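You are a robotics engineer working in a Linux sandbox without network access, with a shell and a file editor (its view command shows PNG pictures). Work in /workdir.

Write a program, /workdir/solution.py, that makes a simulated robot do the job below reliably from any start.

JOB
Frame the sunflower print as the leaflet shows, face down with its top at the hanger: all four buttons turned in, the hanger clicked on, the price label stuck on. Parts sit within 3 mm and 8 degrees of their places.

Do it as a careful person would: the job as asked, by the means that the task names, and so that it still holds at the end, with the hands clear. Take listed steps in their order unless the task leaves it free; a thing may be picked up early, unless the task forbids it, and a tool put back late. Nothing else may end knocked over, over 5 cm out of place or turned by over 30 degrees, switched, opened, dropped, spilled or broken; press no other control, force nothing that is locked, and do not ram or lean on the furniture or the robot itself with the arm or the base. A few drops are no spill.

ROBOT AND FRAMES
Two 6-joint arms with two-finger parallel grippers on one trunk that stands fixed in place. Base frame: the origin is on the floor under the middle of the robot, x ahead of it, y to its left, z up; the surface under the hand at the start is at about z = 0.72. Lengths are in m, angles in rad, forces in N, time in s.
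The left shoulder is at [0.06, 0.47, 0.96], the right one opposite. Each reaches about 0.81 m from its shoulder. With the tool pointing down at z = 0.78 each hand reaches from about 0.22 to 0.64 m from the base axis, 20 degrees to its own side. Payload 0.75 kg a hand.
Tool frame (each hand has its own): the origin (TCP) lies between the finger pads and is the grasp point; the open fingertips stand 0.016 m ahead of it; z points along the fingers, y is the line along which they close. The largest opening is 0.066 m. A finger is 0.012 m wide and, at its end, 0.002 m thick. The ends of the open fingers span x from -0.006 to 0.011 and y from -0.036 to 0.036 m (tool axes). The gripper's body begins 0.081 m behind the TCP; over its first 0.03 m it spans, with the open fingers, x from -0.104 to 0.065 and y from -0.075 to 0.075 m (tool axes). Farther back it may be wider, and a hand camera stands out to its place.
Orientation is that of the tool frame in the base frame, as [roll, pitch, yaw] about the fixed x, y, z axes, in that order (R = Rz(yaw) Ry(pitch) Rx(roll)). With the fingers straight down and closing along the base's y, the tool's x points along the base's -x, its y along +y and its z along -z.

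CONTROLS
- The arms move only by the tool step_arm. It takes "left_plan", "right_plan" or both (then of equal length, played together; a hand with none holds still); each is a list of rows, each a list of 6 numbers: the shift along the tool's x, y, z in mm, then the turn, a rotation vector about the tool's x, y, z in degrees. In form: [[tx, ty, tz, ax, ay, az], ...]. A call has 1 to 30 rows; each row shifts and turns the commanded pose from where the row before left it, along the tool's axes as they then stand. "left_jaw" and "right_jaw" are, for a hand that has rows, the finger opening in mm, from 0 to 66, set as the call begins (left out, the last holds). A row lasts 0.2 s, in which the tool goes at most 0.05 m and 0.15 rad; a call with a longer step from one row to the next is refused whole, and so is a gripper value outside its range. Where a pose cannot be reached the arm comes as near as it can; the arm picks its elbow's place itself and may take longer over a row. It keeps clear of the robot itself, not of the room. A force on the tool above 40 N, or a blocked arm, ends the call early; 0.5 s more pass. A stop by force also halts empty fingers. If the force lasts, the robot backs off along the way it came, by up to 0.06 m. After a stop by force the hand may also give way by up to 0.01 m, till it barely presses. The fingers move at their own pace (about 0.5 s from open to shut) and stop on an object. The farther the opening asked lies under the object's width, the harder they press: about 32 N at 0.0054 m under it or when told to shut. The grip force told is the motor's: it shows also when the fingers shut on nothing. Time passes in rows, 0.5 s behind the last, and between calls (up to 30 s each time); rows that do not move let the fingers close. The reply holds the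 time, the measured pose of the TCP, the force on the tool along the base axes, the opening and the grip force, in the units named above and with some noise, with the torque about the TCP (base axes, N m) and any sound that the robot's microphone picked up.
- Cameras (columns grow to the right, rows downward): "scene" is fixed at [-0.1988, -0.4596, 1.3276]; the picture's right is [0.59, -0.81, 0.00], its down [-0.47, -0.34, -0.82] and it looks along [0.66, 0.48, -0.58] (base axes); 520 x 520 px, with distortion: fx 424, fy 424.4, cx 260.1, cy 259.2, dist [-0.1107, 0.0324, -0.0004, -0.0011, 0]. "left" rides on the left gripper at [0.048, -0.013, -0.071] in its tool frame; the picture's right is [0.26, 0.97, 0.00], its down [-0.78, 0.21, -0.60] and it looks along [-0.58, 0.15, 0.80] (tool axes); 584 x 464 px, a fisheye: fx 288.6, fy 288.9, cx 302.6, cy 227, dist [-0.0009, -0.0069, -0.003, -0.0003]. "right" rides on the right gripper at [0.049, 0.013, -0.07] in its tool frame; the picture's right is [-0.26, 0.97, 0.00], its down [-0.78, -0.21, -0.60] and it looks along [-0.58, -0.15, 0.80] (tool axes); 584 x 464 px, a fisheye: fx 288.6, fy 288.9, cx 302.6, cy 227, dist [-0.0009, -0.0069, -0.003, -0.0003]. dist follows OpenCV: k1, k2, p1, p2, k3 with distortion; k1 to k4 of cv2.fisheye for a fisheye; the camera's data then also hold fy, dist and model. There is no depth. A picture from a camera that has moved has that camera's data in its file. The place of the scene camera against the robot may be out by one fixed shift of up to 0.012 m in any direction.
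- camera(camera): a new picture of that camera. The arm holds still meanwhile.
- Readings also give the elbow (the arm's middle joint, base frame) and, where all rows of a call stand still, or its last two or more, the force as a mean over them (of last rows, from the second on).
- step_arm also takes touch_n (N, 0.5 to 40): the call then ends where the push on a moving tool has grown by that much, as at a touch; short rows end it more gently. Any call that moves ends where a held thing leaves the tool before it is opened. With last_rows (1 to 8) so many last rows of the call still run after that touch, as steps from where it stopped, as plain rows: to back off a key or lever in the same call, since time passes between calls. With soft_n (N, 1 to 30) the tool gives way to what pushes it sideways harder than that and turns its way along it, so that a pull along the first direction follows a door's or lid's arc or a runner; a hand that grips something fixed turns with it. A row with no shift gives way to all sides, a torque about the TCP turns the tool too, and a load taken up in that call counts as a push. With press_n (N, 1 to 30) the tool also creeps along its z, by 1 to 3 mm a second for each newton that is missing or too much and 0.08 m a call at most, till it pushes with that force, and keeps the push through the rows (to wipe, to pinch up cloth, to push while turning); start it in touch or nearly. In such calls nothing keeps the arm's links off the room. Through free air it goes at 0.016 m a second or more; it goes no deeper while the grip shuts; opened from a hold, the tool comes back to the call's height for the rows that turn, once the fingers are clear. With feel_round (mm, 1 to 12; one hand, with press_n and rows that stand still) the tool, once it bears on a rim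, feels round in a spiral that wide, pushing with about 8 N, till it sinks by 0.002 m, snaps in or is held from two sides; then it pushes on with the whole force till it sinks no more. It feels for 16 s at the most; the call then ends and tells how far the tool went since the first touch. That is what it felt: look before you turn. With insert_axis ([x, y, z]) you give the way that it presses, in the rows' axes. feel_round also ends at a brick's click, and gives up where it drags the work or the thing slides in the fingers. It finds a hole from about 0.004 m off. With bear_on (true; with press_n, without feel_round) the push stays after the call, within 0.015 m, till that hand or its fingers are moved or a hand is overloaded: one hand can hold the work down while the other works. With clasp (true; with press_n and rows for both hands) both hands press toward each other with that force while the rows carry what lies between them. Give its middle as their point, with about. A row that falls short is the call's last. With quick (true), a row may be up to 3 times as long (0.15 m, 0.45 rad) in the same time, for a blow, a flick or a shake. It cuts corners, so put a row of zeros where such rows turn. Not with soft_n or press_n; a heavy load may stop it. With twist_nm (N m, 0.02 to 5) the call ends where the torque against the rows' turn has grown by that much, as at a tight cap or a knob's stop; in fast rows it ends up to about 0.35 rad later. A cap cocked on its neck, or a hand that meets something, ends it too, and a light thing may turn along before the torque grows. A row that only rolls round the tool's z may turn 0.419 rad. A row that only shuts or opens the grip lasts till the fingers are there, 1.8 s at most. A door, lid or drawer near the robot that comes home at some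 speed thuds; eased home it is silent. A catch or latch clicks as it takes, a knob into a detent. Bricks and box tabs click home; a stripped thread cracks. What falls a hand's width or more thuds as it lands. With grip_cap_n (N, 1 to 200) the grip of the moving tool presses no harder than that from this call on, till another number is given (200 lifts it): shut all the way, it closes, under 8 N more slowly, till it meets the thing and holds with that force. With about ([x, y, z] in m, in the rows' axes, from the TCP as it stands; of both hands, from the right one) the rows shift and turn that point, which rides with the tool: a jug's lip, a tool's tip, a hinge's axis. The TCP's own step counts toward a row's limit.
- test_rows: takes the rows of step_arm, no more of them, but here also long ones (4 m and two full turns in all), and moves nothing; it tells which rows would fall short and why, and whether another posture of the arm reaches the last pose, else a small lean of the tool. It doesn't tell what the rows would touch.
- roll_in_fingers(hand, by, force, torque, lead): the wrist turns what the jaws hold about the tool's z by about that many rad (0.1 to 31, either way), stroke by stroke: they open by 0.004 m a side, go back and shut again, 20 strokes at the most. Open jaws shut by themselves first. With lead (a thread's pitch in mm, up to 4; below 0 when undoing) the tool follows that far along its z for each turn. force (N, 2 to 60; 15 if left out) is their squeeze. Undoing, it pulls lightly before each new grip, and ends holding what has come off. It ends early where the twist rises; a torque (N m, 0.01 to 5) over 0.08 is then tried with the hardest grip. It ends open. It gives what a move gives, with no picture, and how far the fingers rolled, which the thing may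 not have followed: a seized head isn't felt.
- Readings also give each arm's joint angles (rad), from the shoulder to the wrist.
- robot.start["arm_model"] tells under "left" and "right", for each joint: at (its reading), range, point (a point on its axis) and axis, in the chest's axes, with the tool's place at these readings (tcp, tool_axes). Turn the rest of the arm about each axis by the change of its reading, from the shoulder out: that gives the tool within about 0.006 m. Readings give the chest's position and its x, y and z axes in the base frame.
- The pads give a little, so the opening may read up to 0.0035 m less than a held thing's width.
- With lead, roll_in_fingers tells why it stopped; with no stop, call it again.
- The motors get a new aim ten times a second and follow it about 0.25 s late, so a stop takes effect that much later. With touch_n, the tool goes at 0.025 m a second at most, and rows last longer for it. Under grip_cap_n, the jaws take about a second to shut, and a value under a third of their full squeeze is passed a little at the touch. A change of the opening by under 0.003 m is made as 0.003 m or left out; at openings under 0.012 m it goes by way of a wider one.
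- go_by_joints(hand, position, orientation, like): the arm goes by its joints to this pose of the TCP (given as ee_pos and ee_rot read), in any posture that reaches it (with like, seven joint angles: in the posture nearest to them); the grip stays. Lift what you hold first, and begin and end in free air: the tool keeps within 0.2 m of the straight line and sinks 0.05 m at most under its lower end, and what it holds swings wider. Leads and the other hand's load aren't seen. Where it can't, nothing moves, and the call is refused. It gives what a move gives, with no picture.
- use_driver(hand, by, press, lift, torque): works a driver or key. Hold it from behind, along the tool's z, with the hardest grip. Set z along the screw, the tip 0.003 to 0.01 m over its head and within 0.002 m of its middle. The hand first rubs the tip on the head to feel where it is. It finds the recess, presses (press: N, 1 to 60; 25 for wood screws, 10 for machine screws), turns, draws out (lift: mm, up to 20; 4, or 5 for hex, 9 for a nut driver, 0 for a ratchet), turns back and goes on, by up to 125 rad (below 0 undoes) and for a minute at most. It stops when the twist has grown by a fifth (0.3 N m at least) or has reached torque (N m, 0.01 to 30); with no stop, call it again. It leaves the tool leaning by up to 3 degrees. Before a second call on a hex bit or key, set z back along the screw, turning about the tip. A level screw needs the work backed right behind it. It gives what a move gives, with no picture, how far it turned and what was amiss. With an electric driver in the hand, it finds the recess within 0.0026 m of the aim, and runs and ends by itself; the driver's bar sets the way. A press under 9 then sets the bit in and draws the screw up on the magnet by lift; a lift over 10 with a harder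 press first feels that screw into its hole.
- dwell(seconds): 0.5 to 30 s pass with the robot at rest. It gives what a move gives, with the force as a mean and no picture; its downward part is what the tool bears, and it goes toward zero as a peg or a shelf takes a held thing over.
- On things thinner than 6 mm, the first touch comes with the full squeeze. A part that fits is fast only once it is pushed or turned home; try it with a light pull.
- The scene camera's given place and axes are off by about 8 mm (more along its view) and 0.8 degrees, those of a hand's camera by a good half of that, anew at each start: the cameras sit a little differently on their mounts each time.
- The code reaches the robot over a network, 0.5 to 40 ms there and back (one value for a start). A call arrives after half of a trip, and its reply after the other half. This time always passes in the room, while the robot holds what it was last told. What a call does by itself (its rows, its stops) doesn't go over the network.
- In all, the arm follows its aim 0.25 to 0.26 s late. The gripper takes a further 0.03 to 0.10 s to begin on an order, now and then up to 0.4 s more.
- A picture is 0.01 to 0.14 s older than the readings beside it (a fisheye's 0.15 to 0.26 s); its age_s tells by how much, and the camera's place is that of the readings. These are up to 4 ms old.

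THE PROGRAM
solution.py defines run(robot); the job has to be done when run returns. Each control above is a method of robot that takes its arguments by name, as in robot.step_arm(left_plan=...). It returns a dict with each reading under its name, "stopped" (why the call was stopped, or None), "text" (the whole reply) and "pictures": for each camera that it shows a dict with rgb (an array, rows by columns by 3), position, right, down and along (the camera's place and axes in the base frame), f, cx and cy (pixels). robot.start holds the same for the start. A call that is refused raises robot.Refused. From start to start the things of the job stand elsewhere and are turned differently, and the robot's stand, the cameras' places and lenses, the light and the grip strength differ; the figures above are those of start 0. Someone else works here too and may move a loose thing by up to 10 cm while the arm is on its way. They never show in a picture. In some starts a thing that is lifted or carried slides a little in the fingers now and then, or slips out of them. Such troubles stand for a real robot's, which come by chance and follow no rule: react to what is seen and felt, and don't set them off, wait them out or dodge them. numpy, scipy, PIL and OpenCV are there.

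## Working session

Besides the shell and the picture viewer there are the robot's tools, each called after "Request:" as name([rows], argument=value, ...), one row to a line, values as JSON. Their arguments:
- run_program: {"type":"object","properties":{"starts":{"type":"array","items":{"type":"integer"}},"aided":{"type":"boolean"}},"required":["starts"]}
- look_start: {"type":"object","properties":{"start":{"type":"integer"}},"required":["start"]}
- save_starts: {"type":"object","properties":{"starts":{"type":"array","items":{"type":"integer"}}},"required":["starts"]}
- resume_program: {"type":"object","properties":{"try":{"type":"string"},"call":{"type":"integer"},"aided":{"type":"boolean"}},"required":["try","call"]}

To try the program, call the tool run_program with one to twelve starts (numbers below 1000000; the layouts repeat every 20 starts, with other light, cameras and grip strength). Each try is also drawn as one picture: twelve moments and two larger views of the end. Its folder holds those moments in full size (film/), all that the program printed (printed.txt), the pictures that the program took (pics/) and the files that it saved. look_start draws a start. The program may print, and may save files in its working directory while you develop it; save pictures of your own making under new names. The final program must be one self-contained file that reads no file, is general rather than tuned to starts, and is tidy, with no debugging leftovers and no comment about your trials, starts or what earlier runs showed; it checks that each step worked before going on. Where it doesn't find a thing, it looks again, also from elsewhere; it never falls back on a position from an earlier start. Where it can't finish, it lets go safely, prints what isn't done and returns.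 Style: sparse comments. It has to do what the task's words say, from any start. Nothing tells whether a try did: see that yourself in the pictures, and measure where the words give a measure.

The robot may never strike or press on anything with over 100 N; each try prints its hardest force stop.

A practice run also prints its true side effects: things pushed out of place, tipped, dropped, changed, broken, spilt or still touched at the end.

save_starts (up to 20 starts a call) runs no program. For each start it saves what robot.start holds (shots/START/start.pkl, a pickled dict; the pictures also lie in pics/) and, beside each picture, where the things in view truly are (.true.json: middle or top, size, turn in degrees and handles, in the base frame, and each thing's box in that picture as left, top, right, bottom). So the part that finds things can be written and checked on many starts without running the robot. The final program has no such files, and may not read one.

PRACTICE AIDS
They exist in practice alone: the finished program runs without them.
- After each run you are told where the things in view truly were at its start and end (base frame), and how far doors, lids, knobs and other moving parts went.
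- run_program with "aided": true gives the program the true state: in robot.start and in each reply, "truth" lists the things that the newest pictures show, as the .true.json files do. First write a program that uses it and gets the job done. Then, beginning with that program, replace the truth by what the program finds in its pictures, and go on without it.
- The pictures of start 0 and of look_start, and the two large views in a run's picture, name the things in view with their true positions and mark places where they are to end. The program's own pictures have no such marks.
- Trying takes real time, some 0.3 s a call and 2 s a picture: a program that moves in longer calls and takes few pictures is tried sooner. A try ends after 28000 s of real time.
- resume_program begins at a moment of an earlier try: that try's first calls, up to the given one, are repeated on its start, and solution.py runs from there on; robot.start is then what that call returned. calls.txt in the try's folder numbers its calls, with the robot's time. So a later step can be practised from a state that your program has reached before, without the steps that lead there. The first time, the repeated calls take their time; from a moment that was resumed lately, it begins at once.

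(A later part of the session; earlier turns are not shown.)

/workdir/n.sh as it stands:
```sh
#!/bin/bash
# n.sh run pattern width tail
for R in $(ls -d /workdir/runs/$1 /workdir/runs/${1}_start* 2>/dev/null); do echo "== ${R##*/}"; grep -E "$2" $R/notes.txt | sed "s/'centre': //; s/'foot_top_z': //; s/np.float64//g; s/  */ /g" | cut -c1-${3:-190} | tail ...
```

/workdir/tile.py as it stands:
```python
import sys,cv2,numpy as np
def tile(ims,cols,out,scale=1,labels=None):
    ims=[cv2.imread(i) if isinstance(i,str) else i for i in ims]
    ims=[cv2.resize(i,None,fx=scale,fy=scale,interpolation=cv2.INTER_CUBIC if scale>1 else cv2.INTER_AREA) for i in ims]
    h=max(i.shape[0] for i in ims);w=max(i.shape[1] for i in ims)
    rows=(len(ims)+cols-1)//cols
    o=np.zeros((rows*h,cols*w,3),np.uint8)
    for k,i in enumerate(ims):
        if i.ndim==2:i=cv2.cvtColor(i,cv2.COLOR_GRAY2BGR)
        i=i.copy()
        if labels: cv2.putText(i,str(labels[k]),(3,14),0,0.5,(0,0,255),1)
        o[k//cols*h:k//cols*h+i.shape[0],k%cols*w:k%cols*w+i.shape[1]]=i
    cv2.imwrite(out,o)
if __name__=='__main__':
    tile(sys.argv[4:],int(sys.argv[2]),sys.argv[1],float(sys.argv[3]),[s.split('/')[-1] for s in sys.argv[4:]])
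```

```bash
cd /workdir && cat src/e_job.py src/z_run.py
```

```text
# ---------------------------------------------------------------- finding things and moving the frame

FILLING, HANGING = flat(0.405, 0, -90 * DEG), flat(0.48, -0.005, -90 * DEG)
FACING = np.arange(-150, -29, 6) * DEG
LOOSE = np.repeat([0.02, 0.1], 3)
SNUG = np.repeat([5 * MM, 0.02], 3)


class Job:
    def __init__(self, robot):
        self.frame = Frame()
        self.unseen = Thing('unseen part of the table', [block(150, 900, -600, 600, 0, 165),
                                                        block(620, 900, -330, 350, 0, 275)], flat(0, 0, 0))
        self.sheets = [Sheet('glass pane', 2, (-1, 1, 0), glass_tint),
                       Sheet('window mat', 2, (-0.3, 0, 1), mat_tint, (68, 114)),
                       Print('sunflower print', 2, (-0.5, 0, 1), print_tint),
                       Sheet('backing board', 3, (0.6, -1, 0), backing_tint)]
        self.buttons = [Button('bottom', -10, 85.8, 180), Button('top', 41.8, -85.8, 0),
                        Button('right', 60.6, -12, 90), Button('left', -60.6, 12, -90)]
        self.hanger, self.label, self.feeder, self.leaflet = Hanger(), Label(), Feeder(), Leaflet()
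        things = [self.frame, self.unseen, self.hanger, self.feeder, self.leaflet, *self.sheets]
        things += [sheet.holder for sheet in self.sheets]
        self.left, self.right = self.arms = [Arm(robot, side, things) for side in ('left', 'right')]
        self.left.other, self.right.other = self.right, self.left

    @property
    def empty_hands(self):
        return [arm for arm in self.arms if not arm.load]


def best(options, what):
    """The option with the highest merit, which comes first in each; none will do whose merit is not above zero."""
    merit, *choice = max(options, key=lambda option: option[0])
    note('best', what, merit)
    if merit <= 0:
        raise Trouble('the %s is out of reach' % what)
    return choice


def withdraw(job):
    """Back both hands out of the work, empty ones with open fingers, and take them aside."""
    for arm in job.arms:
        if arm.pose[2, 3] < TABLE + 0.2:
            with suppress(Trouble):
                if not arm.load:
                    arm.grip(min(arm.gap + 0.015, OPEN))
                arm.line(shift(z=0.03) @ arm.pose @ shift(z=0 if arm.load else -0.02), free=False)
    for arm in job.arms:
        with suppress(Trouble):
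            arm.park()


def sight_frame(frame, view, radius, yaws):
    """Measure the frame from one view; tells whether it was seen well enough for the calibration."""
    before, fits = frame.pose, []
    score, guess = search(frame, [view], frame.centre, radius, yaws, 4 * MM)
    for half in (0, np.pi)[:1 + (np.ptp(yaws) > np.pi)]:
        frame.pose = guess @ turn(Z * half)
        fits.append((fit(frame, [view], LOOSE, (12, 8, 5, 3, 2, 1.5)), frame.pose, frame.firmness))
    share, frame.pose, frame.firmness = max(fits, key=lambda option: option[0])
    note('sight', view.arm.side, score, [round(f[0], 2) for f in fits], frame.centre)
    if score < 0.5 or share < 0.65 or not view.sees(view.project(apply(frame.pose, frame.PLATE))).any():
        frame.pose = before
    return frame.pose is not before


def learn_arm(job, arm, sightings):
    """Look at the frame from many sides, to learn the arm's errors and where its fingers are. Returns the views."""
    frame, views, good = job.frame, [], 0
    for side, rise, roll in ((140, 65, 1), (95, 55, 2.4), (90, 75, 0), (175, 55, 0.8), (150, 75, -1),
                             (120, 60, 1.5), (160, 60, 0), (110, 70, 0.5)):
        arm.travel(arm.vantage(frame.centre, side * DEG * arm.sign, rise * DEG, 0.28, -roll * arm.sign), OPEN)
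        views.append(arm.look())
        yaws = yaw_of(frame.pose) + np.arange(-8, 9, 4) * DEG if good else np.arange(0, 360, 5) * DEG
        if sight_frame(frame, views[-1], 0.06 if good else 0.2, yaws):
            sightings.append((arm, views[-1].raw, inv(views[-1].pose) @ frame.pose, frame.firmness))
            calibrate(job.arms, sightings, frame)
            good += 1
        if good == 5:
            break
    if good < 3:
        raise Trouble('the frame was not found')
    arm.outline = finger_mount(arm, views)
    if calibrate(job.arms, sightings, frame) > 9:
        raise Trouble('the frame did not keep its place while it was measured')
    return views


def look_around(arm):
    views = []
    for x, y, side, rise in ((0.5, 0.32, 175, 50), (0.55, 0.3, 140, 55), (0.34, 0.25, 170, 80)):
        arm.travel(arm.vantage(np.array([x, y * arm.sign, 0.76]), side * DEG * arm.sign, rise * DEG, 0.3), OPEN)
        views.append(arm.look())
    arm.park()
    return views


def locate(thing, views):
    score, T = search(thing, views, (0.52, 0), (0.3, 0.5), FACING, 5 * MM)
    note('stock', thing.name, score, T[:2, 3], yaw_of(T) / DEG)
    thing.stand(T)


def survey(job):
    """Calibrate both arms and find roughly where the upright things stand."""
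    views, sightings = [], []
    job.frame.pose = flat(0.43, 0, 0)
    for arm in job.arms:
        arm.forget()
        arm.sync()
    job.right.park()
    for arm in job.arms:
        views += learn_arm(job, arm, sightings) + look_around(arm)
    for view in views:
        view.place()
    for thing in (*job.sheets, job.feeder, job.leaflet):
        locate(thing, views)
    job.frame.known, job.unseen.known = True, False


def overlook(job, arm, margin=0.02):
    frame = job.frame
    arm.travel(arm.vantage(apply(frame.pose, outline(corners(151, 150, 16, 25), 0.02)[0]),
                           yaw_of(frame.pose) + (90 + 70 * arm.sign) * DEG, 68 * DEG, 0.18, margin=margin), OPEN)


def spot_frame(frame, view, radius=0.03, swing=20):
    """Measure the frame near where it was; tells whether it was seen."""
    before, fits = frame.pose, []
    yaws = yaw_of(before) + np.arange(-swing, swing + 1, 4) * DEG
    score, found = search(frame, [view], frame.centre, radius, yaws, 3 * MM, 0.1)
    for frame.pose in (before, found):
        fits.append((fit(frame, [view], SNUG, (12, 8, 5, 3, 2, 1.5)), frame.pose))
    share, frame.pose = max(fits, key=lambda option: option[0])
    note('frame', score, [round(float(f[0]), 2) for f in fits], frame.centre / MM, yaw_of(frame.pose) / DEG)
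    keep(view, [frame])
    if score < 0.55 or share < 0.3:
        frame.pose = before
    return frame.pose is not before


def find_frame(job, arm):
    frame = job.frame
    for side, distance, radius, swing in ((160, 0.22, 0.05, 20), (140, 0.3, 0.14, 60), (100, 0.34, 0.2, 60)):
        edge = apply(frame.pose, outline(corners(151, 201, 16), 0.03)[0])
        arm.travel(arm.vantage(edge, side * DEG * arm.sign, 68 * DEG, distance), OPEN)
        view = arm.look()
        if spot_frame(frame, view, radius, swing):
            return view
    raise Trouble('the frame was not found')


def check_frame(job, arm):
    view = arm.look()
    if not spot_frame(job.frame, view):
        raise Trouble('the frame is no longer where it was')
    return view


def move_frame(job, goal):
    """Take the frame by a side rail and slide it to the goal."""
    frame, options = job.frame, []
    z = max(7.5, frame.floor / MM + 0.5)
    for arm, x, y, lean, half in itertools.product(job.empty_hands, (-63.5, 63.5), (-48, 48), (0, -20, 20), (1, -1)):
        hold = facing(heading(np.pi / 2, (lean - 90) * DEG), X * half, MM * np.array([x, y, z])) @ shift(*-TIP)
        poses = [shift(z=h) @ T @ hold for T in (frame.pose, goal) for h in (0.06, 0)]
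        options.append((arm.ease(poses, [frame], 0.045, margin=0.004) * (1 - abs(lean) / 100), arm, hold))
    arm, hold = best(options, frame.name)
    arm.other.park()
    arm.travel(arm.joints(shift(z=0.06) @ frame.pose @ hold), OPEN)
    check_frame(job, arm)
    for height in (0.022, 0):
        arm.line(shift(z=height) @ frame.pose @ hold, 0.008, 0.045)
        arm.settle(shift(z=height) @ frame.pose @ hold, within=MM, tries=5)
    arm.grip(0.015)
    if arm.gap > 0.018:
        arm.line(shift(z=2 * MM) @ goal @ hold, free=False)
        frame.pose = goal
    arm.grip(0.045)
    arm.line(shift(z=0.06) @ arm.pose)
    return arm


def slide(job, thing, spots, goal):
    """Slide a thing to the goal with both fingertips, set behind it or pressed on it at one of the spots.
    A spot's y points the way that the fingers push."""
    options = []
    for arm, (spot, merit), half, lean in itertools.product(job.empty_hands, spots, (1, -1), range(0, 51, 10)):
        touch = spot @ turn(X * lean * DEG) @ facing(-Z, X * half)
        touch = touch @ shift(*-lowest(touch))
        poses = [shift(z=h) @ T @ touch for T in (thing.pose, goal) for h in (0.04, 0)]
        options.append((arm.ease(poses, [thing], 0.056, margin=-4 * MM) * merit * (1 - lean / 70), arm, touch))
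    arm, touch = best(options, thing.name)
    arm.other.park()
    arm.travel(arm.joints(shift(z=0.04) @ thing.pose @ touch), OPEN)
    if thing is job.frame:
        check_frame(job, arm)
    start, down, there, away = (shift(z=h * MM) @ T @ touch for T, h in ((thing.pose, 6), (thing.pose, -7), (goal, -7), (goal, 40)))
    arm.line(start, jaw=0.056)
    arm.settle(start, within=1.5 * MM, tries=4)
    arm.through(between([start, down, there], 0.004), free=False)
    thing.pose = goal
    arm.line(away)
    return arm


def push_frame(job, goal):
    """Push the full frame, whose rails can no longer be gripped, from the side that faces away from the goal."""
    way = change(job.frame.pose, goal)
    sides = [turn(Z * k * np.pi / 2) @ shift(0, -out * MM, 16 * MM) for k, out in enumerate((109, 84, 109, 84))]
    side = max(sides, key=lambda T: T[:3, 1] @ way[:3])
    spot = side @ shift(x=0.022 * np.clip(way[5] / (10 * DEG), -1, 1))
    return slide(job, job.frame, [(spot, 1)], goal @ shift(*7 * MM * side[:3, 1]))


def place_frame(job, goal, off, turned):
    """Bring the frame to a working place, unless it is within so many mm and degrees of it."""
    frame = job.frame
    for _ in range(6):
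        way = change(frame.pose, goal)
        if length(way[:2]) < off * MM and abs(way[5]) < turned * DEG:
            return
        arm = push_frame(job, goal) if frame.filled == job.sheets else move_frame(job, goal)
        find_frame(job, arm)
        arm.park()
    raise Trouble('the frame did not come to its working place')


def dab(job, spots, jaw, forces):
    """Press on spots of the frame with both fingertips, which stand apart along its width."""
    frame, options = job.frame, []
    for arm, lean, half in itertools.product(job.arms, (0, 15, 25, 35, 45), (1, -1)):
        touch = turn(X * lean * DEG) @ facing(-Z, X * half)
        touch = touch @ shift(*-lowest(touch))
        poses = [frame.pose @ shift(*spot + Z * h) @ touch for spot in spots for h in (0.04, 0)]
        options.append((arm.ease(poses, [frame], jaw, margin=0) * (1 - lean / 50), arm, touch))
    arm, touch = best(options, 'spot to press')
    arm.other.park()
    arm.travel(arm.joints(frame.pose @ shift(*spots[0] + Z * 0.04) @ touch), OPEN)
    check_frame(job, arm)
    for spot in spots:
        above, down = (frame.pose @ shift(*spot + Z * h) @ touch for h in (8 * MM, -1.5 * MM))
        arm.line(above, 0.006, jaw)
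        arm.settle(above, within=MM, tries=4)
        arm.line(down, 0.003, free=False)
        arm.press(forces)
        note('dab', ROBOT[0].prev[arm.side + '_ft_force'], change(down, arm.pose)[:3] / MM, arm.snapped)
        arm.line(above, 0.004, free=False)
    arm.line(shift(z=0.035) @ above)
    return arm


# ---------------------------------------------------------------- the whole job

def attempt(job, step, *things):
    """Do a step. If it goes wrong, draw back, look where the frame is now, and do it again."""
    for tries_left in (3, 2, 1, 0):
        try:
            return step(job, *things)
        except (Trouble, ValueError, IndexError, np.linalg.LinAlgError) as trouble:
            note('TROUBLE', step.__name__, trouble, '' if isinstance(trouble, Trouble) else traceback.format_exc())
            if not tries_left:
                raise Trouble(trouble) from trouble
            print('Trying again, since %s.' % trouble)
        withdraw(job)
        if job.frame.known:
            with suppress(Trouble):
                find_frame(job, job.empty_hands[0])
            withdraw(job)


def look_over(job):
    """Look at the finished frame with each camera, and see to any button that does not show as turned in."""
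    frame, hanger, doubtful, hung = job.frame, job.hanger, list(job.buttons), False
    for arm in job.arms:
        view = find_frame(job, arm)
        arm.park()
        hanger.pose = frame.pose @ SEAT
        hung |= fit(hanger, [view], np.repeat([MM, 0.02], 3)) > 0.3
        note('hung', hung, fit(hanger, [view], np.repeat([MM, 0.02], 3)))
        for button in doubtful[:]:
            with suppress(Trouble):
                if button_angle(frame, button, view) > ENOUGH - 2 * DEG:
                    doubtful.remove(button)
    for button in doubtful:
        turn_button(job, button)
    if not hung:
        raise Trouble('the hanger is not seen on the frame')


def let_go(job):
    """Lower whatever is held until it rests, open the fingers and take the hands aside."""
    for arm in job.arms:
        if arm.load:
            with suppress(Trouble):
                thing, grip = arm.load
                if thing in job.sheets:
                    arm.travel(arm.joints(job.frame.pose @ laying(job.frame, thing, offset=Z * 0.035) @ inv(grip)))
                    arm.line(shift(z=-0.032) @ arm.pose, free=False)
                    let_down(job, arm)
                else:
                    arm.travel(arm.joints(shift(z=0.03) @ arm.source))
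                    arm.line(arm.source, free=False)
            arm.load = None
    withdraw(job)


def agenda(job):
    """The steps in their order: what each is part of, what does it, and what that is given."""
    steps = [('finding the parts', survey), ('squaring the frame', place_frame, FILLING, 12, 5)]
    for sheet in job.sheets:
        laid = 'laying in the ' + sheet.name
        steps += [(laid, bring_sheet, sheet), (laid, seat_sheet, sheet), ('tidying up', put_back, sheet)]
    steps += [('turning in the ' + button.name, turn_button, button) for button in job.buttons]
    steps += [('clicking on the hanger', step) for step in (set_hanger, click_hanger)]
    steps += [('sticking on the label', step) for step in (set_label, press_label)]
    return steps + [('the last check', look_over)]


def run(robot):
    job = Job(robot)
    steps = agenda(job)
    for k, (_, step, *things) in enumerate(steps):
        try:
            attempt(job, step, *things)
            checkpoint(job, 'step%d' % k)
        except Trouble as trouble:
            if step is put_back:
                print('Going on, though %s.' % trouble)
                withdraw(job)
                continue
            let_go(job)
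            print('Stopped, since %s. Not done: %s.' % (trouble, ', '.join(dict.fromkeys(s[0] for s in steps[k:]))))
            return
    print('The print is framed.')
```

```bash
cd /workdir && cat src/h_hanger.py src/i_label.py dev/dbg.py dev/from.py dev/full.py
```

```text
# ---------------------------------------------------------------- the hanger

SEAT = shift(0, -91.6 * MM, 16.2 * MM) @ turn(Z * np.pi)
LYING = [5 * MM, 3 * MM, 5 * MM, 0.02, 0.3, 0.02]
GRIPPED = [0.7 * MM, 1.5 * MM, 1.5 * MM, 0.03, 0.02, 0.02]
ALL_ROUND = np.arange(0, 360, 10) * DEG


def pinch(lean, half, y, z):
    """The hand's pose on the hanger, closing along its plate and leaning from its z toward its y."""
    return facing(-heading(np.pi / 2, (90 - lean) * DEG), X * half, MM * np.array([0, y, z])) @ shift(*-TIP)


SLANTED = pinch(48, -1, 1, 8.6)


def spot_hanger(hanger, view, centre, radius):
    score, T = search(hanger, [view], centre, radius, ALL_ROUND, 1.5 * MM)
    fits = []
    for half in (0, np.pi):
        hanger.pose = T @ about(-5 * MM * Y, Z * half) @ hanger.ON_SIDE
        fits.append((fit(hanger, [view], LYING, (10, 6, 4, 3, 2, 1.5)), hanger.pose))
    share, T = max(fits, key=lambda option: option[0])
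    hanger.pose = flat(*T[:2, 3], yaw_of(T), T[2, 3] - 5 * MM) @ hanger.ON_SIDE
    note('hanger', score, [round(float(f[0]), 2) for f in fits], apply(hanger.pose, 2.5 * MM * Z), yaw_of(hanger.pose) / DEG)
    keep(view, [hanger])
    tr('picture hanger')
    hanger.known = score > 0.4 and share > 0.55
    return hanger.known


def glints(frame, view):
    """Places on the table with a patch of brass colour, the largest first."""
    xs, ys = np.arange(0.18, 0.65, 2 * MM), np.arange(-0.3, 0.5, 2 * MM)
    plane = np.stack(np.broadcast_arrays(xs[:, None], ys, TABLE + 5 * MM), -1)
    tint = sample(brass(view.colours()) * view.free, view.project(plane))
    tint *= length(plane - view.pose[:3, 3]) < 0.42
    tint *= outside(block(-76, 76, -101, 101, -50, 50), apply(inv(frame.pose), plane)) > 4 * MM
    mass = cv2.GaussianBlur(tint.astype(np.float32), (0, 0), 4)
    peaks = (mass == cv2.dilate(mass, np.ones((21, 21)))) & (mass > 0.06)
    note('glints', (plane[peaks][:, :2] / MM).round().tolist(), mass[peaks].round(2))
    keep(view, [])
    return plane[peaks][np.argsort(-mass[peaks])][:3]


def find_hanger(job, arm):
    hanger = job.hanger
    hanger.known = False
    for spot in ((0.34, 0.22), (0.34, 0.35), (0.45, 0.2), (0.3, 0.05)):
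        arm.travel(arm.vantage(np.r_[spot, TABLE] + corners(160, 220, 0), np.pi, 65 * DEG, 0.24), OPEN)
        for place in glints(job.frame, arm.look()):
            arm.travel(arm.vantage(place + corners(50, 50, 0), np.pi, 65 * DEG, 0.15), OPEN)
            if spot_hanger(hanger, arm.look(), place, 0.03):
                return
    raise Trouble('the hanger was not found')


def pinch_ease(job, arm, T, hold, jaw):
    """How comfortably the hanger is reached where it lies; the fingers may come close to what is around it."""
    down = shift(z=TABLE + 5 * MM - T[2, 3]) @ T @ hold
    return arm.ease([shift(z=0.03) @ down, down], [job.hanger], jaw, margin=-4 * MM)


def take_hanger(job, arm, hold, jaw):
    hanger = job.hanger
    arm.travel(arm.joints(shift(z=0.03) @ hanger.pose @ hold), OPEN, 0.012)
    if not spot_hanger(hanger, arm.look(), hanger.centre, 0.012):
        raise Trouble('the hanger is no longer where it was')
    goal = hanger.pose @ hold
    for height in (0.012, 0):
        arm.line(shift(z=height) @ goal, 0.005, jaw)
        arm.settle(shift(z=height) @ goal, within=0.7 * MM)
    arm.grip(0)
    note('gap', arm.gap / MM)
    if abs(arm.gap - (jaw - 0.016)) > 3 * MM:
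        raise Trouble('the fingers missed the hanger')
    arm.load, arm.source, hanger.known = (hanger, inv(arm.pose) @ hanger.pose), goal, False
    arm.line(shift(z=0.04) @ goal, 0.008, free=False)


def turn_hanger(job, arm):
    """Lay the hanger where it can be taken at a slant."""
    hanger, options = job.hanger, []
    for x, y, yaw, half in itertools.product((0.39, 0.41), (0.15, 0.17), (-90, -75), (1, -1)):
        goal, hold = flat(x, y + job.frame.centre[1], yaw * DEG) @ hanger.ON_SIDE, pinch(90, half, -2.5, 0.75)
        eases = [pinch_ease(job, arm, T, hold, 0.055) for T in (hanger.pose, goal)]
        options.append((min(*eases, pinch_ease(job, arm, goal, SLANTED, 0.037)), goal, hold))
    goal, hold = best(options, hanger.name)
    take_hanger(job, arm, hold, 0.055)
    down, arm.load = goal @ inv(arm.load[1]), None
    arm.travel(arm.joints(shift(z=0.04) @ down))
    arm.line(shift(z=MM) @ down, 0.006, free=False)
    hanger.stand(goal)
    arm.grip(0.055)
    arm.line(shift(z=0.03) @ down)
    arm.grip(OPEN)
    if not spot_hanger(hanger, arm.look(), hanger.centre, 0.02):
        raise Trouble('the hanger did not come to lie as it should')


def beside_seat(job, arm):
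    seat = apply(job.frame.pose @ SEAT, corners(50, 20, 5))
    arm.travel(arm.vantage(seat, yaw_of(job.frame.pose) + 20 * DEG, 35 * DEG, 0.16), OPEN)


def hanger_height(job, arm):
    """How far the hanger stands above its seat, as both cameras see it."""
    frame, hanger = job.frame, job.hanger
    hanger.pose = frame.pose @ SEAT @ shift(z=1.5 * MM)
    own, other = arm.look(), arm.other.look()
    shares = fit_together([frame, hanger], [SNUG, np.repeat([3 * MM, 0.1], 3)], own, other)
    note('placed', np.round(shares, 2), (change(frame.pose @ SEAT, hanger.pose) / MM).round(1))
    trl('picture hanger')
    keep(own, [frame, hanger])
    keep(other, [frame, hanger])
    if min(shares) < 0.4:
        raise Trouble('the hanger is not on its plate')
    return change(frame.pose @ SEAT, hanger.pose)[2]


def insert_hanger(job, arm):
    """Set the pegs into the holes of the frame's plate and let go."""
    frame, hanger = job.frame, job.hanger

    def hand(height):
        return frame.pose @ SEAT @ shift(z=height * MM) @ inv(arm.load[1])

    def lower(height, tries):
        arm.settle(hand(height), apply(arm.load[1], -6 * MM * Z), tries=tries)

    arm.snapped = arm.other.snapped = False
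    arm.travel(arm.joints(hand(30)), margin=0.012)
    check_frame(job, arm)
    beside_seat(job, arm.other)
    watch(job, arm, GRIPPED)
    for _ in range(8):
        floor = arm.floor.copy()
        arm.line(hand(12), 0.004)
        for height in (12, 8):
            lower(height, 10)
            watch(job, arm, GRIPPED)
        for height in (5, 2):
            lower(height, 5)
        watch(job, arm, GRIPPED)
        arm.floor = floor
        note('to seat', (change(frame.pose @ SEAT, hanger.pose) / MM).round(1))
        if change(frame.pose @ SEAT, hanger.pose)[2] < 4.3 * MM:
            break
    else:
        raise Trouble('the pegs did not find their holes')
    arm.load = None
    arm.grip(0.05)
    arm.line(shift(z=0.035) @ arm.pose, 0.006)
    arm.grip(OPEN)
    if hanger_height(job, arm) > 4.3 * MM:
        raise Trouble('the pegs are not in their holes')


def set_hanger(job):
    hanger, arm = job.hanger, job.left
    place_frame(job, HANGING, 18, 20)
    if not arm.load:
        find_hanger(job, arm)
        if pinch_ease(job, arm, hanger.pose, SLANTED, 0.037) < 0.1:
            turn_hanger(job, arm)
        take_hanger(job, arm, SLANTED, 0.037)
        checkpoint(job, 'hanger_taken')
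    insert_hanger(job, arm)


def click_hanger(job):
    dab(job, [apply(SEAT, 11 * MM * Z)], 0.012, range(10, 46, 5)).park()
    trl('picture hanger')
    if not job.left.snapped:
        raise Trouble('the hanger did not click')


# ---------------------------------------------------------------- the label

SCOOP, LAYING, DROOP = 60 * MM, 45 * DEG, 6 * DEG
NEAR_ENOUGH = MM * np.linspace(2.0, 2.6, 5)
DANGLING = [4 * MM, 4 * MM, MM, 0.04, 0.015, 0.1]


def spot_label(job, view, radius):
    label, feeder = job.label, job.feeder
    score, T = search(feeder, [view], feeder.centre, radius, FACING, 3 * MM, 0.5)
    label.pose, label.held = T @ label.ON_FEEDER, False
    share = fit(label, [view], [0.01, 0.01, 0.003, 0.01, 0.01, 0.1], (10, 6, 4, 3, 2))
    note('label', score, share, label.centre, yaw_of(label.pose) / DEG)
    keep(view, [label])
    tr('price label')
    if score < 0.5 or share < 0.7:
        return False
    label.pose = flat(*label.centre[:2], yaw_of(label.pose), label.centre[2])
    feeder.stand(flat(*(label.pose @ inv(label.ON_FEEDER))[:2, 3], yaw_of(label.pose)))
    return True


def find_label(job, arm):
    for side, distance, lost in ((-130, 0.16, False), (-170, 0.24, False), (-100, 0.3, False), (-130, 0.2, True)):
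        if lost:
            locate(job.feeder, look_around(arm))
        edge = apply(job.feeder.pose @ Label.ON_FEEDER, corners(60, 85, 0))
        arm.travel(arm.vantage(edge, side * DEG, 65 * DEG, distance), OPEN)
        if spot_label(job, arm.look(), 0.12):
            return
    raise Trouble('the label was not found')


def scooping(label, slope, bend, back=0.0, gap=SCOOP):
    """The hand with its lower finger against the end of the tab, which is bent up so far."""
    end = apply(label.tab(bend), -label.HEAD) - back * Y
    bite = (7 + 3 * bend / slope) * MM
    return label.pose @ shift(*end) @ turn(-X * slope) @ shift(0, bite, gap / 2) @ facing(Y, -Z) @ shift(*-TIP)


def take_label(job, arm):
    """Scoop the overhanging tab upright with the lower finger, pinch it and peel the label off."""
    label, options = job.label, []
    for slope in np.arange(68, 83, 2) * DEG:
        start = scooping(label, slope, 0, 6 * MM)
        poses = [shift(z=0.03) @ start, start, scooping(label, slope, slope), scooping(label, slope, slope, gap=0)]
        options.append((arm.ease(poses, [job.feeder], SCOOP, margin=-0.02) - slope / 4, slope))
    slope = max(options)[1]
    note('scoop', max(options)[0], slope / DEG)
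    arm.travel(arm.joints(shift(z=0.03) @ scooping(label, slope, 0, 6 * MM)), SCOOP, 0.008)
    if not spot_label(job, arm.look(), 0.015):
        raise Trouble('the label is no longer where it was')
    start, hold = scooping(label, slope, 0, 6 * MM), scooping(label, slope, slope, gap=0)
    arm.line(start, 0.005)
    arm.settle(start, TIP + Y * SCOOP / 2, MM)
    arm.through([scooping(label, slope, 0, back * MM) for back in (4, 2, 0, -1)]
                + [scooping(label, slope, bend, -MM) for bend in np.linspace(0, slope, 14)], free=False)
    for gap in np.linspace(SCOOP, 0, 6)[1:]:
        arm.line(scooping(label, slope, slope, gap=gap), jaw=gap, free=False)
    arm.load, arm.source, label.held = (label, inv(hold) @ label.pose @ label.tab(slope + DROOP)), hold, True
    arm.line(label.pose @ shift(0, 0.025, 0.075) @ inv(label.pose) @ hold, 0.005, free=False)
    note('label gap', arm.gap / MM)
    tr('price label')


def label_miss(job, arm):
    """How far the label lies from its place on the backing: along x and y, and turned."""
    frame, label, fits = job.frame, job.label, []
    view = check_frame(job, arm)
    for x, y in itertools.product((0, -6, 6), range(-18, 19, 6)):
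        label.pose = frame.pose @ shift(x * MM, y * MM, frame.floor + 0.3 * MM)
        fits.append((fit(label, [view], [5 * MM, 5 * MM, 0.3 * MM, 0.01, 0.01, 0.1], (12, 8, 5, 3, 2)), label.pose))
    share, label.pose = max(fits, key=lambda option: option[0])
    miss = change(frame.pose, label.pose)
    note('label miss', share, miss[:2] / MM, miss[5] / DEG)
    keep(view, [frame, label])
    trl()
    if share < 0.6:
        raise Trouble('the label does not lie on the backing')
    return miss[[0, 1, 5]]


def peel_back(job, arm, way):
    """Lift the label again by its tab, while the other hand leaves its post to hold the frame down."""
    other, post = arm.other, arm.other.q
    touch = turn(Z * 13 * DEG) @ turn(-Y * 45 * DEG) @ facing(-Z, -X)
    above, down = (job.frame.pose @ shift(-0.052, 0.04, z) @ touch @ shift(*-lowest(touch)) for z in (0.045, 0.006))
    other.travel(other.joints(above), 0, 0.005)
    other.line(down, 0.005, free=False)
    arm.through(way, free=False)
    other.line(above)
    other.travel(post, OPEN, 0.005)
    check_frame(job, other)


def lay_label(job, arm):
    """Set the label's far edge down, roll the rest down behind it and draw the finger out.
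    While its tab is still held, a label that lies amiss is peeled up and laid again."""
    frame, label, other = job.frame, job.label, arm.other
    aim, across = -0.8 * MM * X, np.eye(4)

    def hand(height, raised=LAYING + DROOP):
        return (across @ frame.pose @ flat(*aim, frame.floor + height * MM) @ about(label.HEAD, -X * raised)
                @ label.tab(LAYING + DROOP - raised) @ inv(arm.load[1]))

    arm.travel(arm.joints(hand(25)))
    above = apply(frame.pose, corners(104, 70, 16, 45))
    other.travel(other.vantage(above, yaw_of(frame.pose) + 130 * DEG, 85 * DEG, 0.16), OPEN)
    watch(job, arm, DANGLING, (0, 6, -6, 12, -12))
    own = frame.pose
    check_frame(job, other)
    across = own @ inv(frame.pose)
    for enough in NEAR_ENOUGH:
        way = [hand(height) for height in (10, 8, 6, 4, 2, 0)]
        way += [hand(*step) for step in np.linspace((-2, LAYING + DROOP), (2, 0), 14)]
        arm.line(way[0], 0.004)
        arm.through(way, free=False)
        miss = label_miss(job, other)
        if length(miss[:2]) < enough and abs(miss[2]) < 5 * DEG:
            break
        peel_back(job, arm, way[::-1] + [hand(15), hand(20), hand(25)])
        aim -= miss * (1 if length(miss[:2]) > 4 * MM else 0.6)
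    else:
        raise Trouble('the label did not come to lie in its place')
    arm.load, label.held = None, False
    arm.grip(0.012)
    out = frame.pose @ shift(y=-0.02) @ inv(frame.pose) @ way[-1]
    arm.line(out, 0.003)
    arm.line(shift(z=0.05) @ out)


def set_label(job):
    arm = job.right
    place_frame(job, HANGING, 40, 25)
    if not arm.load:
        arm.other.park()
        find_label(job, arm)
        take_label(job, arm)
        checkpoint(job, 'label_taken')
    lay_label(job, arm)


def press_label(job):
    arm = dab(job, [np.array([0, y * MM, job.frame.floor]) for y in np.linspace(31.25, -31.25, 6)], 0.026, [10])
    overlook(job, arm)
    miss = label_miss(job, arm)
    arm.park()
    if length(miss[:2]) > 3 * MM or abs(miss[2]) > 8 * DEG:
        raise Trouble('the label is stuck on %.0f mm and %.0f degrees off' % (length(miss[:2]) / MM, abs(miss[2]) / DEG))


# ---- development only
import pickle, time
np.set_printoptions(precision=4, suppress=True, linewidth=170)
LOGF = []
def note(*a):
    t = ' '.join('%.3f' % x if isinstance(x, (float, np.floating)) else str(x) for x in a)
    LOGF.append(t)
    if ROBOT: ROBOT[0].flush(t)
    else: print(t)
ROBOT = []
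class Spy:
    def __init__(s, robot):
        s.r = robot; s.start = robot.start; s.Refused = robot.Refused; s.calls = 0; s.truth = {}; s.last = robot.start; s.t = robot.start.get('time', 0); s.f = open('notes.txt', 'w'); ROBOT[:] = [s]; s.take(robot.start)
    def flush(s, t): s.f.write('[%d %.0fs] %s\n' % (s.calls, s.t, t)); s.f.flush()
    def take(s, r):
        s.t = r.get('time', s.t)
        for th in r.get('truth') or []:
            n = th['name']
            if n == 'sheet holder':
                near = [k for k, t in s.truth.items() if k.startswith(n) and length(np.subtract(t['centre'], th['centre'])[:2]) < 0.05]
                n = near[0] if near else n + str(len(s.truth))
            old = s.truth.get(n)
            if old and length(np.subtract(old['centre'], th['centre'])) > 0.012 and 'button' not in n: s.flush('  moved %s %s %s -> %s %s tilt %s' % (n, old['centre'], old.get('yaw'), th['centre'], th.get('yaw'), th.get('tilt'))) if hasattr(s, 'f') else 0
            s.truth[n] = th
    def __getattr__(s, n):
        f = getattr(s.r, n)
        def g(*a, **k):
            r = f(*a, **k); s.calls += 1; s.take(r)
            if n != 'camera': s.prev, s.last = s.last, r
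            if r.get('stopped'): s.flush('STOPPED ' + str(r['stopped'])[:150])
            if 'out of reach' in r.get('text', '') and n != 'test_rows': s.flush('SHORT ' + r['text'][r['text'].index('out of reach'):][:150])
            for l in r.get('text', '').splitlines():
                if l.startswith('heard'): s.flush('SOUND ' + l[:100])
            return r
        return g
def tr(*names):
    for n in names:
        t = ROBOT[0].truth.get(n)
        note('  truth', n, t and {k: t[k] for k in ('centre', 'yaw', 'tilt', 'foot_top_z', 'now') if k in t})
class Pk(pickle.Pickler):
    def persistent_id(s, o):
        if isinstance(o, Spy): return 'robot'
        if isinstance(o, (type, type(note))) and globals().get(o.__name__) is o and o.__module__ == Spy.__module__: return 'c:' + o.__name__
    def reducer_override(s, o):
        if globals().get(type(o).__name__) is type(o) and type(o).__module__ == Spy.__module__:
            d = dict(o.__dict__)
            if isinstance(o, View): d['rgb'] = np.clip(d['rgb'].round(), 0, 255).astype(np.uint8) if d['arm'] is None else d['rgb'].astype(np.float16)
            import copyreg
            return copyreg._reconstructor, (type(o), object, None), d
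        return NotImplemented
class Upk(pickle.Unpickler):
    def persistent_load(s, p): return (ROBOT[0] if ROBOT else None) if p == 'robot' else globals()[p[2:]]
def dump(o, name):
    with open(name + '.pkl', 'wb') as f: Pk(f).dump(o)
    if ROBOT: note('dumped', name)
def undump(path):
    return Upk(open(path, 'rb')).load()
def fix(views):
    for v in views: v.rgb = v.rgb.astype(np.float32)
    return views
LAGS = []
_play = Arm.play
def play(self, aims, jaw=None):
    q0 = self.q; r = _play(self, aims, jaw)
    LAGS.append((self.side, q0, np.array(aims), self.q, ROBOT[0].last.get(self.side + '_ft_force') if ROBOT else 0)); return r
Arm.play = play
import copy
KEPT = []
def keep(view, things):
    v = copy.copy(view); v.arm = None
    KEPT.append((v, [copy.copy(t) for t in things], len(LOGF)))
    for t in KEPT[-1][1]:
        if hasattr(t, 'filled'): t.filled = list(t.filled)
def checkpoint(job, name):
    dump((job, ROBOT[0].calls, ROBOT[0].truth), name)
def restore(path):
    job, ROBOT[0].calls, ROBOT[0].truth = undump(path); return job
def experiment(body):
    def run(robot):
        robot = Spy(robot)
        try: body(robot)
        except Exception as e:
            note('CRASH', type(e).__name__, e, [(f.name, f.lineno) for f in traceback.extract_tb(e.__traceback__)][2:])
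        finally: dump(KEPT, 'kept'); dump(LAGS, 'lags')
    return run
def trh(sheet):
    hs = [t for n, t in ROBOT[0].truth.items() if n.startswith('sheet holder')]
    if not hs: return
    t = min(hs, key=lambda t: length(np.array(t['centre'])[:2] - sheet.holder.pose[:2, 3]))
    note('  holder', t['centre'], t['yaw'], t['tilt'])
def trl(name='price label'):
    if name not in ROBOT[0].truth: return
    h, f = ROBOT[0].truth[name], ROBOT[0].truth['picture frame']
    note('  true in frame', name, (apply(inv(flat(*f['centre'][:2], f['yaw'] * DEG)), h['centre']) / MM).round(1), h['yaw'] - f['yaw'], h['tilt'], h['foot_top_z'], f['centre'], f['yaw'])
def extra(r): return [l for l in r['text'].split('\n') if l[:4] not in ('left', 'righ', 'ches', 'time', 'stop')]
_settle = Arm.settle
def settle(self, goal, point=TIP, *a, **k):
    _settle(self, goal, point, *a, **k); note('settle', length(apply(goal, point) - apply(self.pose, point)) / MM)
Arm.settle = settle
import traceback
@experiment
def run(robot):
    job = restore('/workdir/runs/%s/%s.pkl' % (RUN, CP))
    steps = agenda(job)
    for k, (_, step, *things) in list(enumerate(steps))[FIRST:LAST + 1]:
        attempt(job, step, *things)
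        checkpoint(job, 'step%d' % k)
    note('END')
_run = run
@experiment
def run(robot):
    _run(robot)
    note('END')
```

```bash
cd /workdir && ./n.sh 065_start123 'label|scoop|TROUBLE|STOPPED|SOUND|dumped step(19|20)' 200 16; ./n.sh 065_start126 'label|scoop|TROUBLE|STOPPED|SOUND|dumped step(19|20)' 200 30; cat t47.py; cat kl.py lib.py; ls runs/065_start123 runs/065_start123/pics | head -30
```

```text
== 065_start123
[409 804s] moved price label [0.736, -0.351, 0.507] 158.0 -> [1.056, -0.479, 0.0] -112.0 tilt 180
[409 804s] label gap 0.000
[409 804s] truth price label {[1.056, -0.479, 0.0], 'yaw': -112.0, 'tilt': 180, [0.0, 0.001]}
[409 804s] dumped label_taken
[414 820s] true in frame price label [ 457.8 588.1 -720. ] -21.000 180 [0.0, 0.001] [0.476, -0.011, 0.728] -91.000
[414 820s] TROUBLE set_label the price label is not seen in the hand 
[425 853s] label 0.318 0.287 [ 0.281 -0.266 0.7955] -92.438
[425 853s] truth price label {[1.056, -0.479, 0.0], 'yaw': -112.0, 'tilt': 180, [0.0, 0.001]}
[427 857s] label 0.198 0.195 [ 0.3458 -0.3184 0.7954] -92.536
[427 857s] truth price label {[1.056, -0.479, 0.0], 'yaw': -112.0, 'tilt': 180, [0.0, 0.001]}
[429 862s] label 0.216 0.195 [ 0.3482 -0.2694 0.7952] -93.154
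[429 862s] truth price label {[1.056, -0.479, 0.0], 'yaw': -112.0, 'tilt': 180, [0.0, 0.001]}
[436 881s] stock label feeder 0.556 [0.785 0.42 ] -30.000
[436 881s] TROUBLE set_label the right camera finds no place to look from 
[439 892s] TROUBLE set_label the right camera finds no place to look from 
[442 903s] TROUBLE set_label the right camera finds no place to look from 
== 065_start126
[390 840s] truth price label {[0.3, -0.287, 0.795], 'yaw': -90.0, 'tilt': 0, [0.795, 0.796]}
[392 844s] STOPPED stopped in row 2 (right hand): the force on the tool passed its limit at 49 N (the readings are from after the stop); the commanded pose is now the me
[400 859s] label gap 0.000
[400 859s] truth price label {[0.3, -0.287, 0.795], 'yaw': -90.0, 'tilt': 0, [0.795, 0.796]}
[400 859s] dumped label_taken
[405 874s] true in frame price label [ 280. -179. 75.] 0.000 0 [0.795, 0.796] [0.479, -0.007, 0.728] -90.000
[405 874s] TROUBLE set_label the price label is not seen in the hand 
[418 912s] label 0.887 1.000 [ 0.3045 -0.2875 0.7965] -89.967
[418 912s] truth price label {[0.3, -0.287, 0.795], 'yaw': -90.0, 'tilt': 0, [0.795, 0.796]}
[418 912s] scoop 0.234 82.000
[420 917s] label 0.876 1.000 [ 0.3046 -0.2877 0.7963] -89.921
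[420 917s] truth price label {[0.3, -0.287, 0.795], 'yaw': -90.0, 'tilt': 0, [0.795, 0.796]}
[422 920s] STOPPED stopped in row 2 (right hand): the force on the tool passed its limit at 56 N (the readings are from after the stop); the commanded pose is now the me
[430 936s] label gap 0.000
[430 936s] truth price label {[0.3, -0.287, 0.795], 'yaw': -90.0, 'tilt': 0, [0.795, 0.796]}
[430 936s] dumped label_taken
[435 951s] true in frame price label [ 280. -179. 75.] 0.000 0 [0.795, 0.796] [0.479, -0.007, 0.728] -90.000
[435 951s] TROUBLE set_label the price label is not seen in the hand 
[448 990s] label 0.886 1.000 [ 0.3042 -0.2877 0.7964] -89.980
[448 990s] truth price label {[0.3, -0.287, 0.795], 'yaw': -90.0, 'tilt': 0, [0.795, 0.796]}
[448 990s] scoop 0.233 82.000
[450 995s] label 0.866 1.000 [ 0.3044 -0.2876 0.7959] -90.001
[450 995s] truth price label {[0.3, -0.287, 0.795], 'yaw': -90.0, 'tilt': 0, [0.795, 0.796]}
[452 998s] STOPPED stopped in row 2 (right hand): the force on the tool passed its limit at 56 N (the readings are from after the stop); the commanded pose is now the me
[454 1000s] STOPPED stopped in row 4 (right hand): the force on the tool passed its limit at 40 N (the readings are from after the stop); the commanded pose is now the me
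[461 1011s] label gap 0.000
[461 1011s] truth price label {[0.3, -0.287, 0.795], 'yaw': -90.0, 'tilt': 0, [0.795, 0.796]}
[461 1011s] dumped label_taken
[466 1027s] true in frame price label [ 280. -179. 75.] 0.000 0 [0.795, 0.796] [0.479, -0.007, 0.728] -90.000
[466 1027s] TROUBLE set_label the price label is not seen in the hand 
from lib import *
import json
job,_,_=undump('/workdir/runs/065_start123/step19.pkl')
arm=job.right; label=job.label
for t in job.left.things: t.known=False
arm.offset[:]=0; arm.fingers=np.eye(4)
import re
starts={}
for run in sorted(glob.glob('/workdir/runs/06[25]_start*')):
    m=re.search(r"truth price label {'centre': \[([-\d.]+), ([-\d.]+), [\d.]+\], 'yaw': ([-\d.]+)",open(run+'/notes.txt').read())
    if m: starts[int(run[-3:])%20]=[float(x) for x in m.groups()]
starts[0]=[0.278,-0.319,-69]
json.dump(starts,open('/workdir/v/labels.json','w'))
for k in sorted(starts):
    x,y,yaw=starts[k]; label.pose=flat(x,y,yaw*DEG,0.7953); row=[]
    for skew in (0,-15,15,-30,30):
        for slope in np.arange(50,84,2)*DEG:
            S=lambda T: T@about(TIP,Y*skew*DEG)
            st=scooping(label,slope,0,6*MM); poses=[S(T) for T in (shift(z=0.02)@st,st,scooping(label,slope,slope),scooping(label,slope,slope,gap=0))]
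            Q=np.array([arm.joints(T) for T in poses]); room=arm.clearance(Q,[],SCOOP,True).min()
            if leeway(Q).min()>0.03 and room>0.0: break
        row.append('%2d (%.2f j%d %3d)'%(round(slope/DEG),leeway(Q).min(),np.minimum(Q-LOWEST,HIGHEST-Q).min(0).argmin(),room/MM))
    print('%2d'%k,starts[k],' '.join(row))
from lib import *
import sys
# kl.py run call [call..] : show kept views logged at these calls
run = glob.glob('/workdir/runs/%s' % sys.argv[1])[0]
K = undump(run + '/kept.pkl'); lines = [l for l in open(run + '/notes.txt').read().split('\n') if l.startswith('[') and not any(w in l for w in ('] STOPPED', '] SHORT', '] SOUND', ']   moved'))]
a = [x for x in sys.argv[2:] if x[0] != '-']; k = float(a[0]); cols = int(a[1]); want = [int(x) for x in a[2:]]
ims, labs = [], []
for i, (v, things, n) in enumerate(K):
    c = int(lines[max(n - 1, 0)][1:].split()[0])
    if c in want:
        fix([v]); things = [t for t in things if hasattr(t, 'edges')]
        ims.append(over(v, things if '-n' not in sys.argv else [], k, crop='-c' in sys.argv and bool(things) and '-n' not in sys.argv)); labs.append('%d:%d' % (i, c))
print(labs); show(ims, cols, labels=labs)
import glob
for _f in sorted(glob.glob('/workdir/src/[a-z]*.py'))+['/workdir/dev/dbg.py']: exec(compile(open(_f).read(),_f,'exec'))
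from tile import tile
def show(ims,cols=1,out='/workdir/v/a.png',scale=1,labels=None): tile([np.ascontiguousarray(np.clip(i,0,255).astype(np.uint8)[...,::-1]) if i.ndim==3 else np.clip(i,0,255).astype(np.uint8) for i in ims],cols,out,scale,labels)
def big(v,k=1): return cv2.resize(np.clip(v.rgb,0,255).astype(np.uint8),None,fx=k,fy=k,interpolation=cv2.INTER_CUBIC)
def draw(im,uv,col=(255,0,0),k=1):
    for u,v in uv:
        if np.isfinite(u) and abs(u)<3000 and abs(v)<3000: cv2.circle(im,(int(round(((u+.5)*k-.5)*8)),int(round(((v+.5)*k-.5)*8))),5,col,-1,cv2.LINE_AA,3)
    return im
def over(v,things,k=2,crop=True,pad=25):
    im=big(v,k); U=[]
    for t,col in zip(things,[(255,0,0),(0,0,255),(0,255,0),(255,0,255),(0,255,255)]*3):
        eye=apply(inv(t.pose),v.pose[:3,3]); P=t.edges(eye)[0]
        if not len(P): continue
        P=P[~shadowed(P,eye,t.solids)]; uv=v.project(apply(t.pose,P)); U.append(uv); draw(im,uv[v.sees(uv)],col,k)
    if crop:
        U=np.concatenate(U); a=np.maximum((U.min(0)-pad)*k,0).astype(int); b=((U.max(0)+pad)*k).astype(int); im=im[a[1]:b[1],a[0]:b[0]]
    return im
def last(k=None,n=1):
    r=sorted(glob.glob('/workdir/runs/*_start%s'%('*' if k is None else k))); return r[-n]
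runs/065_start123:
calls.txt
entered0.pkl
entered1.pkl
entered2.pkl
entered3.pkl
film
film.png
hanger_taken.pkl
kept.pkl
label_taken.pkl
lags.pkl
notes.txt
pics
printed.txt
solution.py
step0.pkl
step1.pkl
step10.pkl
step11.pkl
step12.pkl
step13.pkl
step14.pkl
step15.pkl
step16.pkl
step17.pkl
step18.pkl
step19.pkl
step2.pkl
step3.pkl
```

```bash
cd /workdir && cat src/f_sheets.py | sed -n 1,140p; cat v/labels.json
```

```text
# ---------------------------------------------------------------- the four sheets

SLOPE, STEEP, CANT = 30 * DEG, 60 * DEG, 35 * DEG
BITE, CHUTE, PINCHED = 4 * MM, 44 * MM, 0.35 * MM
CARRIED = [4 * MM, 4 * MM, 1.5 * MM, 0.02, 0.015, 0.05]
HELD = [2 * MM, 2 * MM, 0.15 * MM, 0.002, 0.002, 0.03]


def laying(frame, sheet, side=1, offset=(0, 0, 0), slope=SLOPE, roll=0.0):
    """The sheet's pose on the frame, raised about its far corner on that side from where it is to lie."""
    z = frame.floor
    corner = np.array([51 * MM * side, 76 * MM, z])
    return (shift(*offset) @ about(corner, Y * roll * side) @ about(corner, -X * slope)
            @ shift(z=z + sheet.thickness / 2) @ turn(X * np.pi))


def release(arm, frame, grip):
    """Poses of the open hand in which a sheet's near edge slides down the lower finger and off its tip.
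    The finger is canted, so that the edge runs on its corner and does not catch on the pad."""
    far, lower = np.array([0, 76.3 * MM, frame.floor]), np.sign(grip[1, 2])
    tip, upper = TIP + Y * lower * CHUTE / 2, TIP - Y * lower * CHUTE / 2

    def hand(slope, pitch, cant):
        edge = far + 0.152 * heading(-np.pi / 2, slope)
        return (shift(*edge) @ turn(X * (np.pi - pitch)) @ shift(0, -76 * MM, -CHUTE / 2) @ inv(grip)
                @ about(tip, -Z * lower * cant))

    options, slopes = [], np.array([5, 25]) * DEG
    for cant, liking in ((CANT, 4 * MM), (-CANT, 0)):
        least = np.interp((frame.TOP + 5) * MM, [apply(hand(slope, STEEP, cant), tip)[2] for slope in slopes], slopes)
        way = [hand(*step) for step in np.linspace((SLOPE - CHUTE / 0.3, SLOPE, 0), (least, STEEP, cant), 14)]
        way = [frame.pose @ T for T in way + [shift(y=-0.024) @ way[-1]]]
        headroom = apply(hand(0, STEEP, cant), upper)[2]
        options.append((passable([arm.joints(T) for T in way]) + headroom + liking, way))
    return best(options, 'frame')[0]


def find_sheet(job, sheet):
    sheet.stand(sheet.holder.pose)
    for rise, distance, lost in ((40, 0.2, False), (50, 0.28, False), (60, 0.36, False), (50, 0.28, True)):
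        if lost:
            locate(sheet, look_around(job.left) + look_around(job.right))
        arm = job.left if sheet.centre[1] > 0 else job.right
        arm.other.park()
        rim = apply(sheet.pose, outline(corners(*sheet.SIZE, 0), 0.03)[0])
        arm.travel(arm.vantage(rim, yaw_of(sheet.pose) - np.pi / 2, rise * DEG, distance), OPEN)
        view = arm.look()
        before, fits = sheet.holder.pose, []
        for guess in (before, search(sheet, [view], sheet.centre, 0.12, FACING, 4 * MM, 0.7)[1]):
            sheet.stand(guess)
            share = fit(sheet, [view], [0.02, 0.004, 0.02, 0.02, 0.15, 0.02], (12, 8, 5, 3, 2), [sheet.holder])
            fits.append((share, sheet.pose))
        share, sheet.pose = max(fits, key=lambda option: option[0])
        note('find', sheet.name, [round(f[0], 2) for f in fits], sheet.centre, yaw_of(sheet.pose) / DEG)
        tr(sheet.name)
        keep(view, [sheet])
        if share > 0.7:
            sheet.holder.pose = flat(*apply(sheet.pose, -82 * MM * Y)[:2], yaw_of(sheet.pose))
            return
        sheet.stand(before)
    raise Trouble('the %s was not found' % sheet.name)


def drawn_near(sheet, tip, drag=0.0):
    """The sheet's pose with its holder tipped and slid toward the robot."""
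    return sheet.pose @ shift(z=drag * MM) @ about(MM * np.array([0, -82, 34]), X * tip * DEG)


def plan_grasp(job, sheet):
    """An arm and its way to the sheet's top edge. A sheet too far off is tipped into reach and stood up nearer,
    since it would jam in a tilted holder."""
    leans = [(tip, lean) for tip in range(0, 37, 3) for lean in range(0, 2 * tip + 1, 3)]
    options = [(0,)]
    for arm, skew, half in itertools.product(job.arms, (0, 15, -15), (1, -1)):
        hold = shift(y=76 * MM - BITE) @ turn(Z * skew * DEG) @ facing(-Y, Z * half) @ shift(-TIP[0])

        def reached(poses):
            return all(leeway(arm.joints(T)) > 0.02 for T in poses)

        def tipping(tip, lean):
            arc = [drawn_near(sheet, tip * s) @ about(76 * MM * Y, X * lean * DEG * (1 - s)) @ hold
                   for s in np.linspace(0, 1, tip // 2 + 1)]
            return [arc[0] @ shift(z=-0.05)] + arc

        def lifting(tip, drag):
            return [drawn_near(sheet, min(tip, 3), drag) @ shift(y=h) @ hold for h in (0, 0.035)]

        tip, lean = next((option for option in leans if reached(tipping(*option))), (None, None))
        drag = next((drag for drag in range(0, 150, 6) if tip is not None and reached(lifting(tip, drag))), None)
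        if drag is None:
            continue
        draw = [drawn_near(sheet, *step) @ hold for step in np.linspace((tip, 0), (min(tip, 3), drag), 1 + drag // 5)]
        way = tipping(tip, lean), draw[1:], lifting(tip, drag)[1]
        lay = [job.frame.pose @ laying(job.frame, sheet, offset=Z * h) @ hold for h in (0.03, 0)]
        ease = min(arm.ease([*way[0][:2], draw[0], draw[-1], way[2]], [sheet], 0.04),
                   arm.ease(lay + release(arm, job.frame, inv(hold))[::7], [job.frame, sheet], 0.02, margin=0))
        if ease > 0:
            note('option', arm.side, skew, half, tip, lean, drag, ease)
            options.append((100 + 10 * ease - tip - drag / 4 - abs(skew) / 2, arm, hold, way, drag * MM))
    return best(options, sheet.name)


def take_sheet(job, sheet):
    holder = sheet.holder
    find_sheet(job, sheet)
    arm, hold, ((above, *arc), draw, lifted), drag = plan_grasp(job, sheet)
    arm.travel(arm.joints(above), 0.04, 0.012)
    arm.settle(above, within=1.5 * MM)
    arm.line(arc[0])
    if len(arc) > 1:
        arm.through(arc[:1] * 2 + arc, 0.016)
    arm.settle(arc[-1], within=1.5 * MM, tries=4)
    arm.grip(0)
    note('gap', arm.gap / MM, change(arc[-1], arm.pose) / MM)
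    if not PINCHED < arm.gap < 5 * MM:
        raise Trouble('the fingers missed the %s' % sheet.name)
    if draw:
        arm.through(draw, free=False)
    holder.home, holder.pose = holder.pose if holder.home is None else holder.home, holder.pose @ shift(y=-drag)
    arm.line(lifted, 0.005, free=False)
    trh(sheet)
    if arm.gap < PINCHED or length(change(lifted, arm.pose)[:3]) > 0.015:
        raise Trouble('the %s did not come out of its holder' % sheet.name)
    arm.load, sheet.arm, sheet.known = (sheet, inv(hold)), arm, False


def watch(job, arm, spread, slips=(0,)):
    """Measure the frame and the held thing with both cameras, starting from places along the thing's y."""
    frame, (thing, grip) = job.frame, arm.load
    own, other = arm.look(), arm.other.look()
    before, eye, fits = frame.pose, other.pose, []
    for slip in slips:
        frame.pose, other.pose, thing.pose = before, eye, arm.pose @ grip @ shift(y=slip * MM)
        fits.append((fit_together([frame, thing], [SNUG, spread], own, other), frame.pose, other.pose, thing.pose))
    shares, frame.pose, other.pose, thing.pose = max(fits, key=lambda option: sum(option[0]))
    note('watch', np.array(shares).round(2), (change(grip, inv(arm.pose) @ thing.pose) / MM).round(1),
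         'at', (apply(inv(frame.pose), thing.centre) / MM).round(1), 'frame', (frame.centre / MM).round(1), yaw_of(frame.pose) / DEG)
    trl(thing.name)
{"7": [0.31, -0.364, -81.0], "9": [0.307, -0.269, -114.0], "10": [0.284, -0.335, -74.0], "11": [0.269, -0.266, -93.0], "13": [0.297, -0.309, -60.0], "15": [0.326, -0.27, -111.0], "16": [0.294, -0.341, -66.0], "17": [0.249, -0.332, -90.0], "18": [0.313, -0.345, -106.0], "19": [0.264, -0.357, -92.0], "1": [0.26, -0.308, -59.0], "2": [0.322, -0.341, -110.0], "3": [0.316, -0.295, -93.0], "4": [0.318, -0.276, -122.0], "5": [0.318, -0.303, -124.0], "6": [0.255, -0.284, -92.0], "8": [0.297, -0.316, -103.0], "12": [0.324, -0.27, -100.0], "14": [0.35, -0.265, -121.0], "0": [0.278, -0.319, -69]}
```

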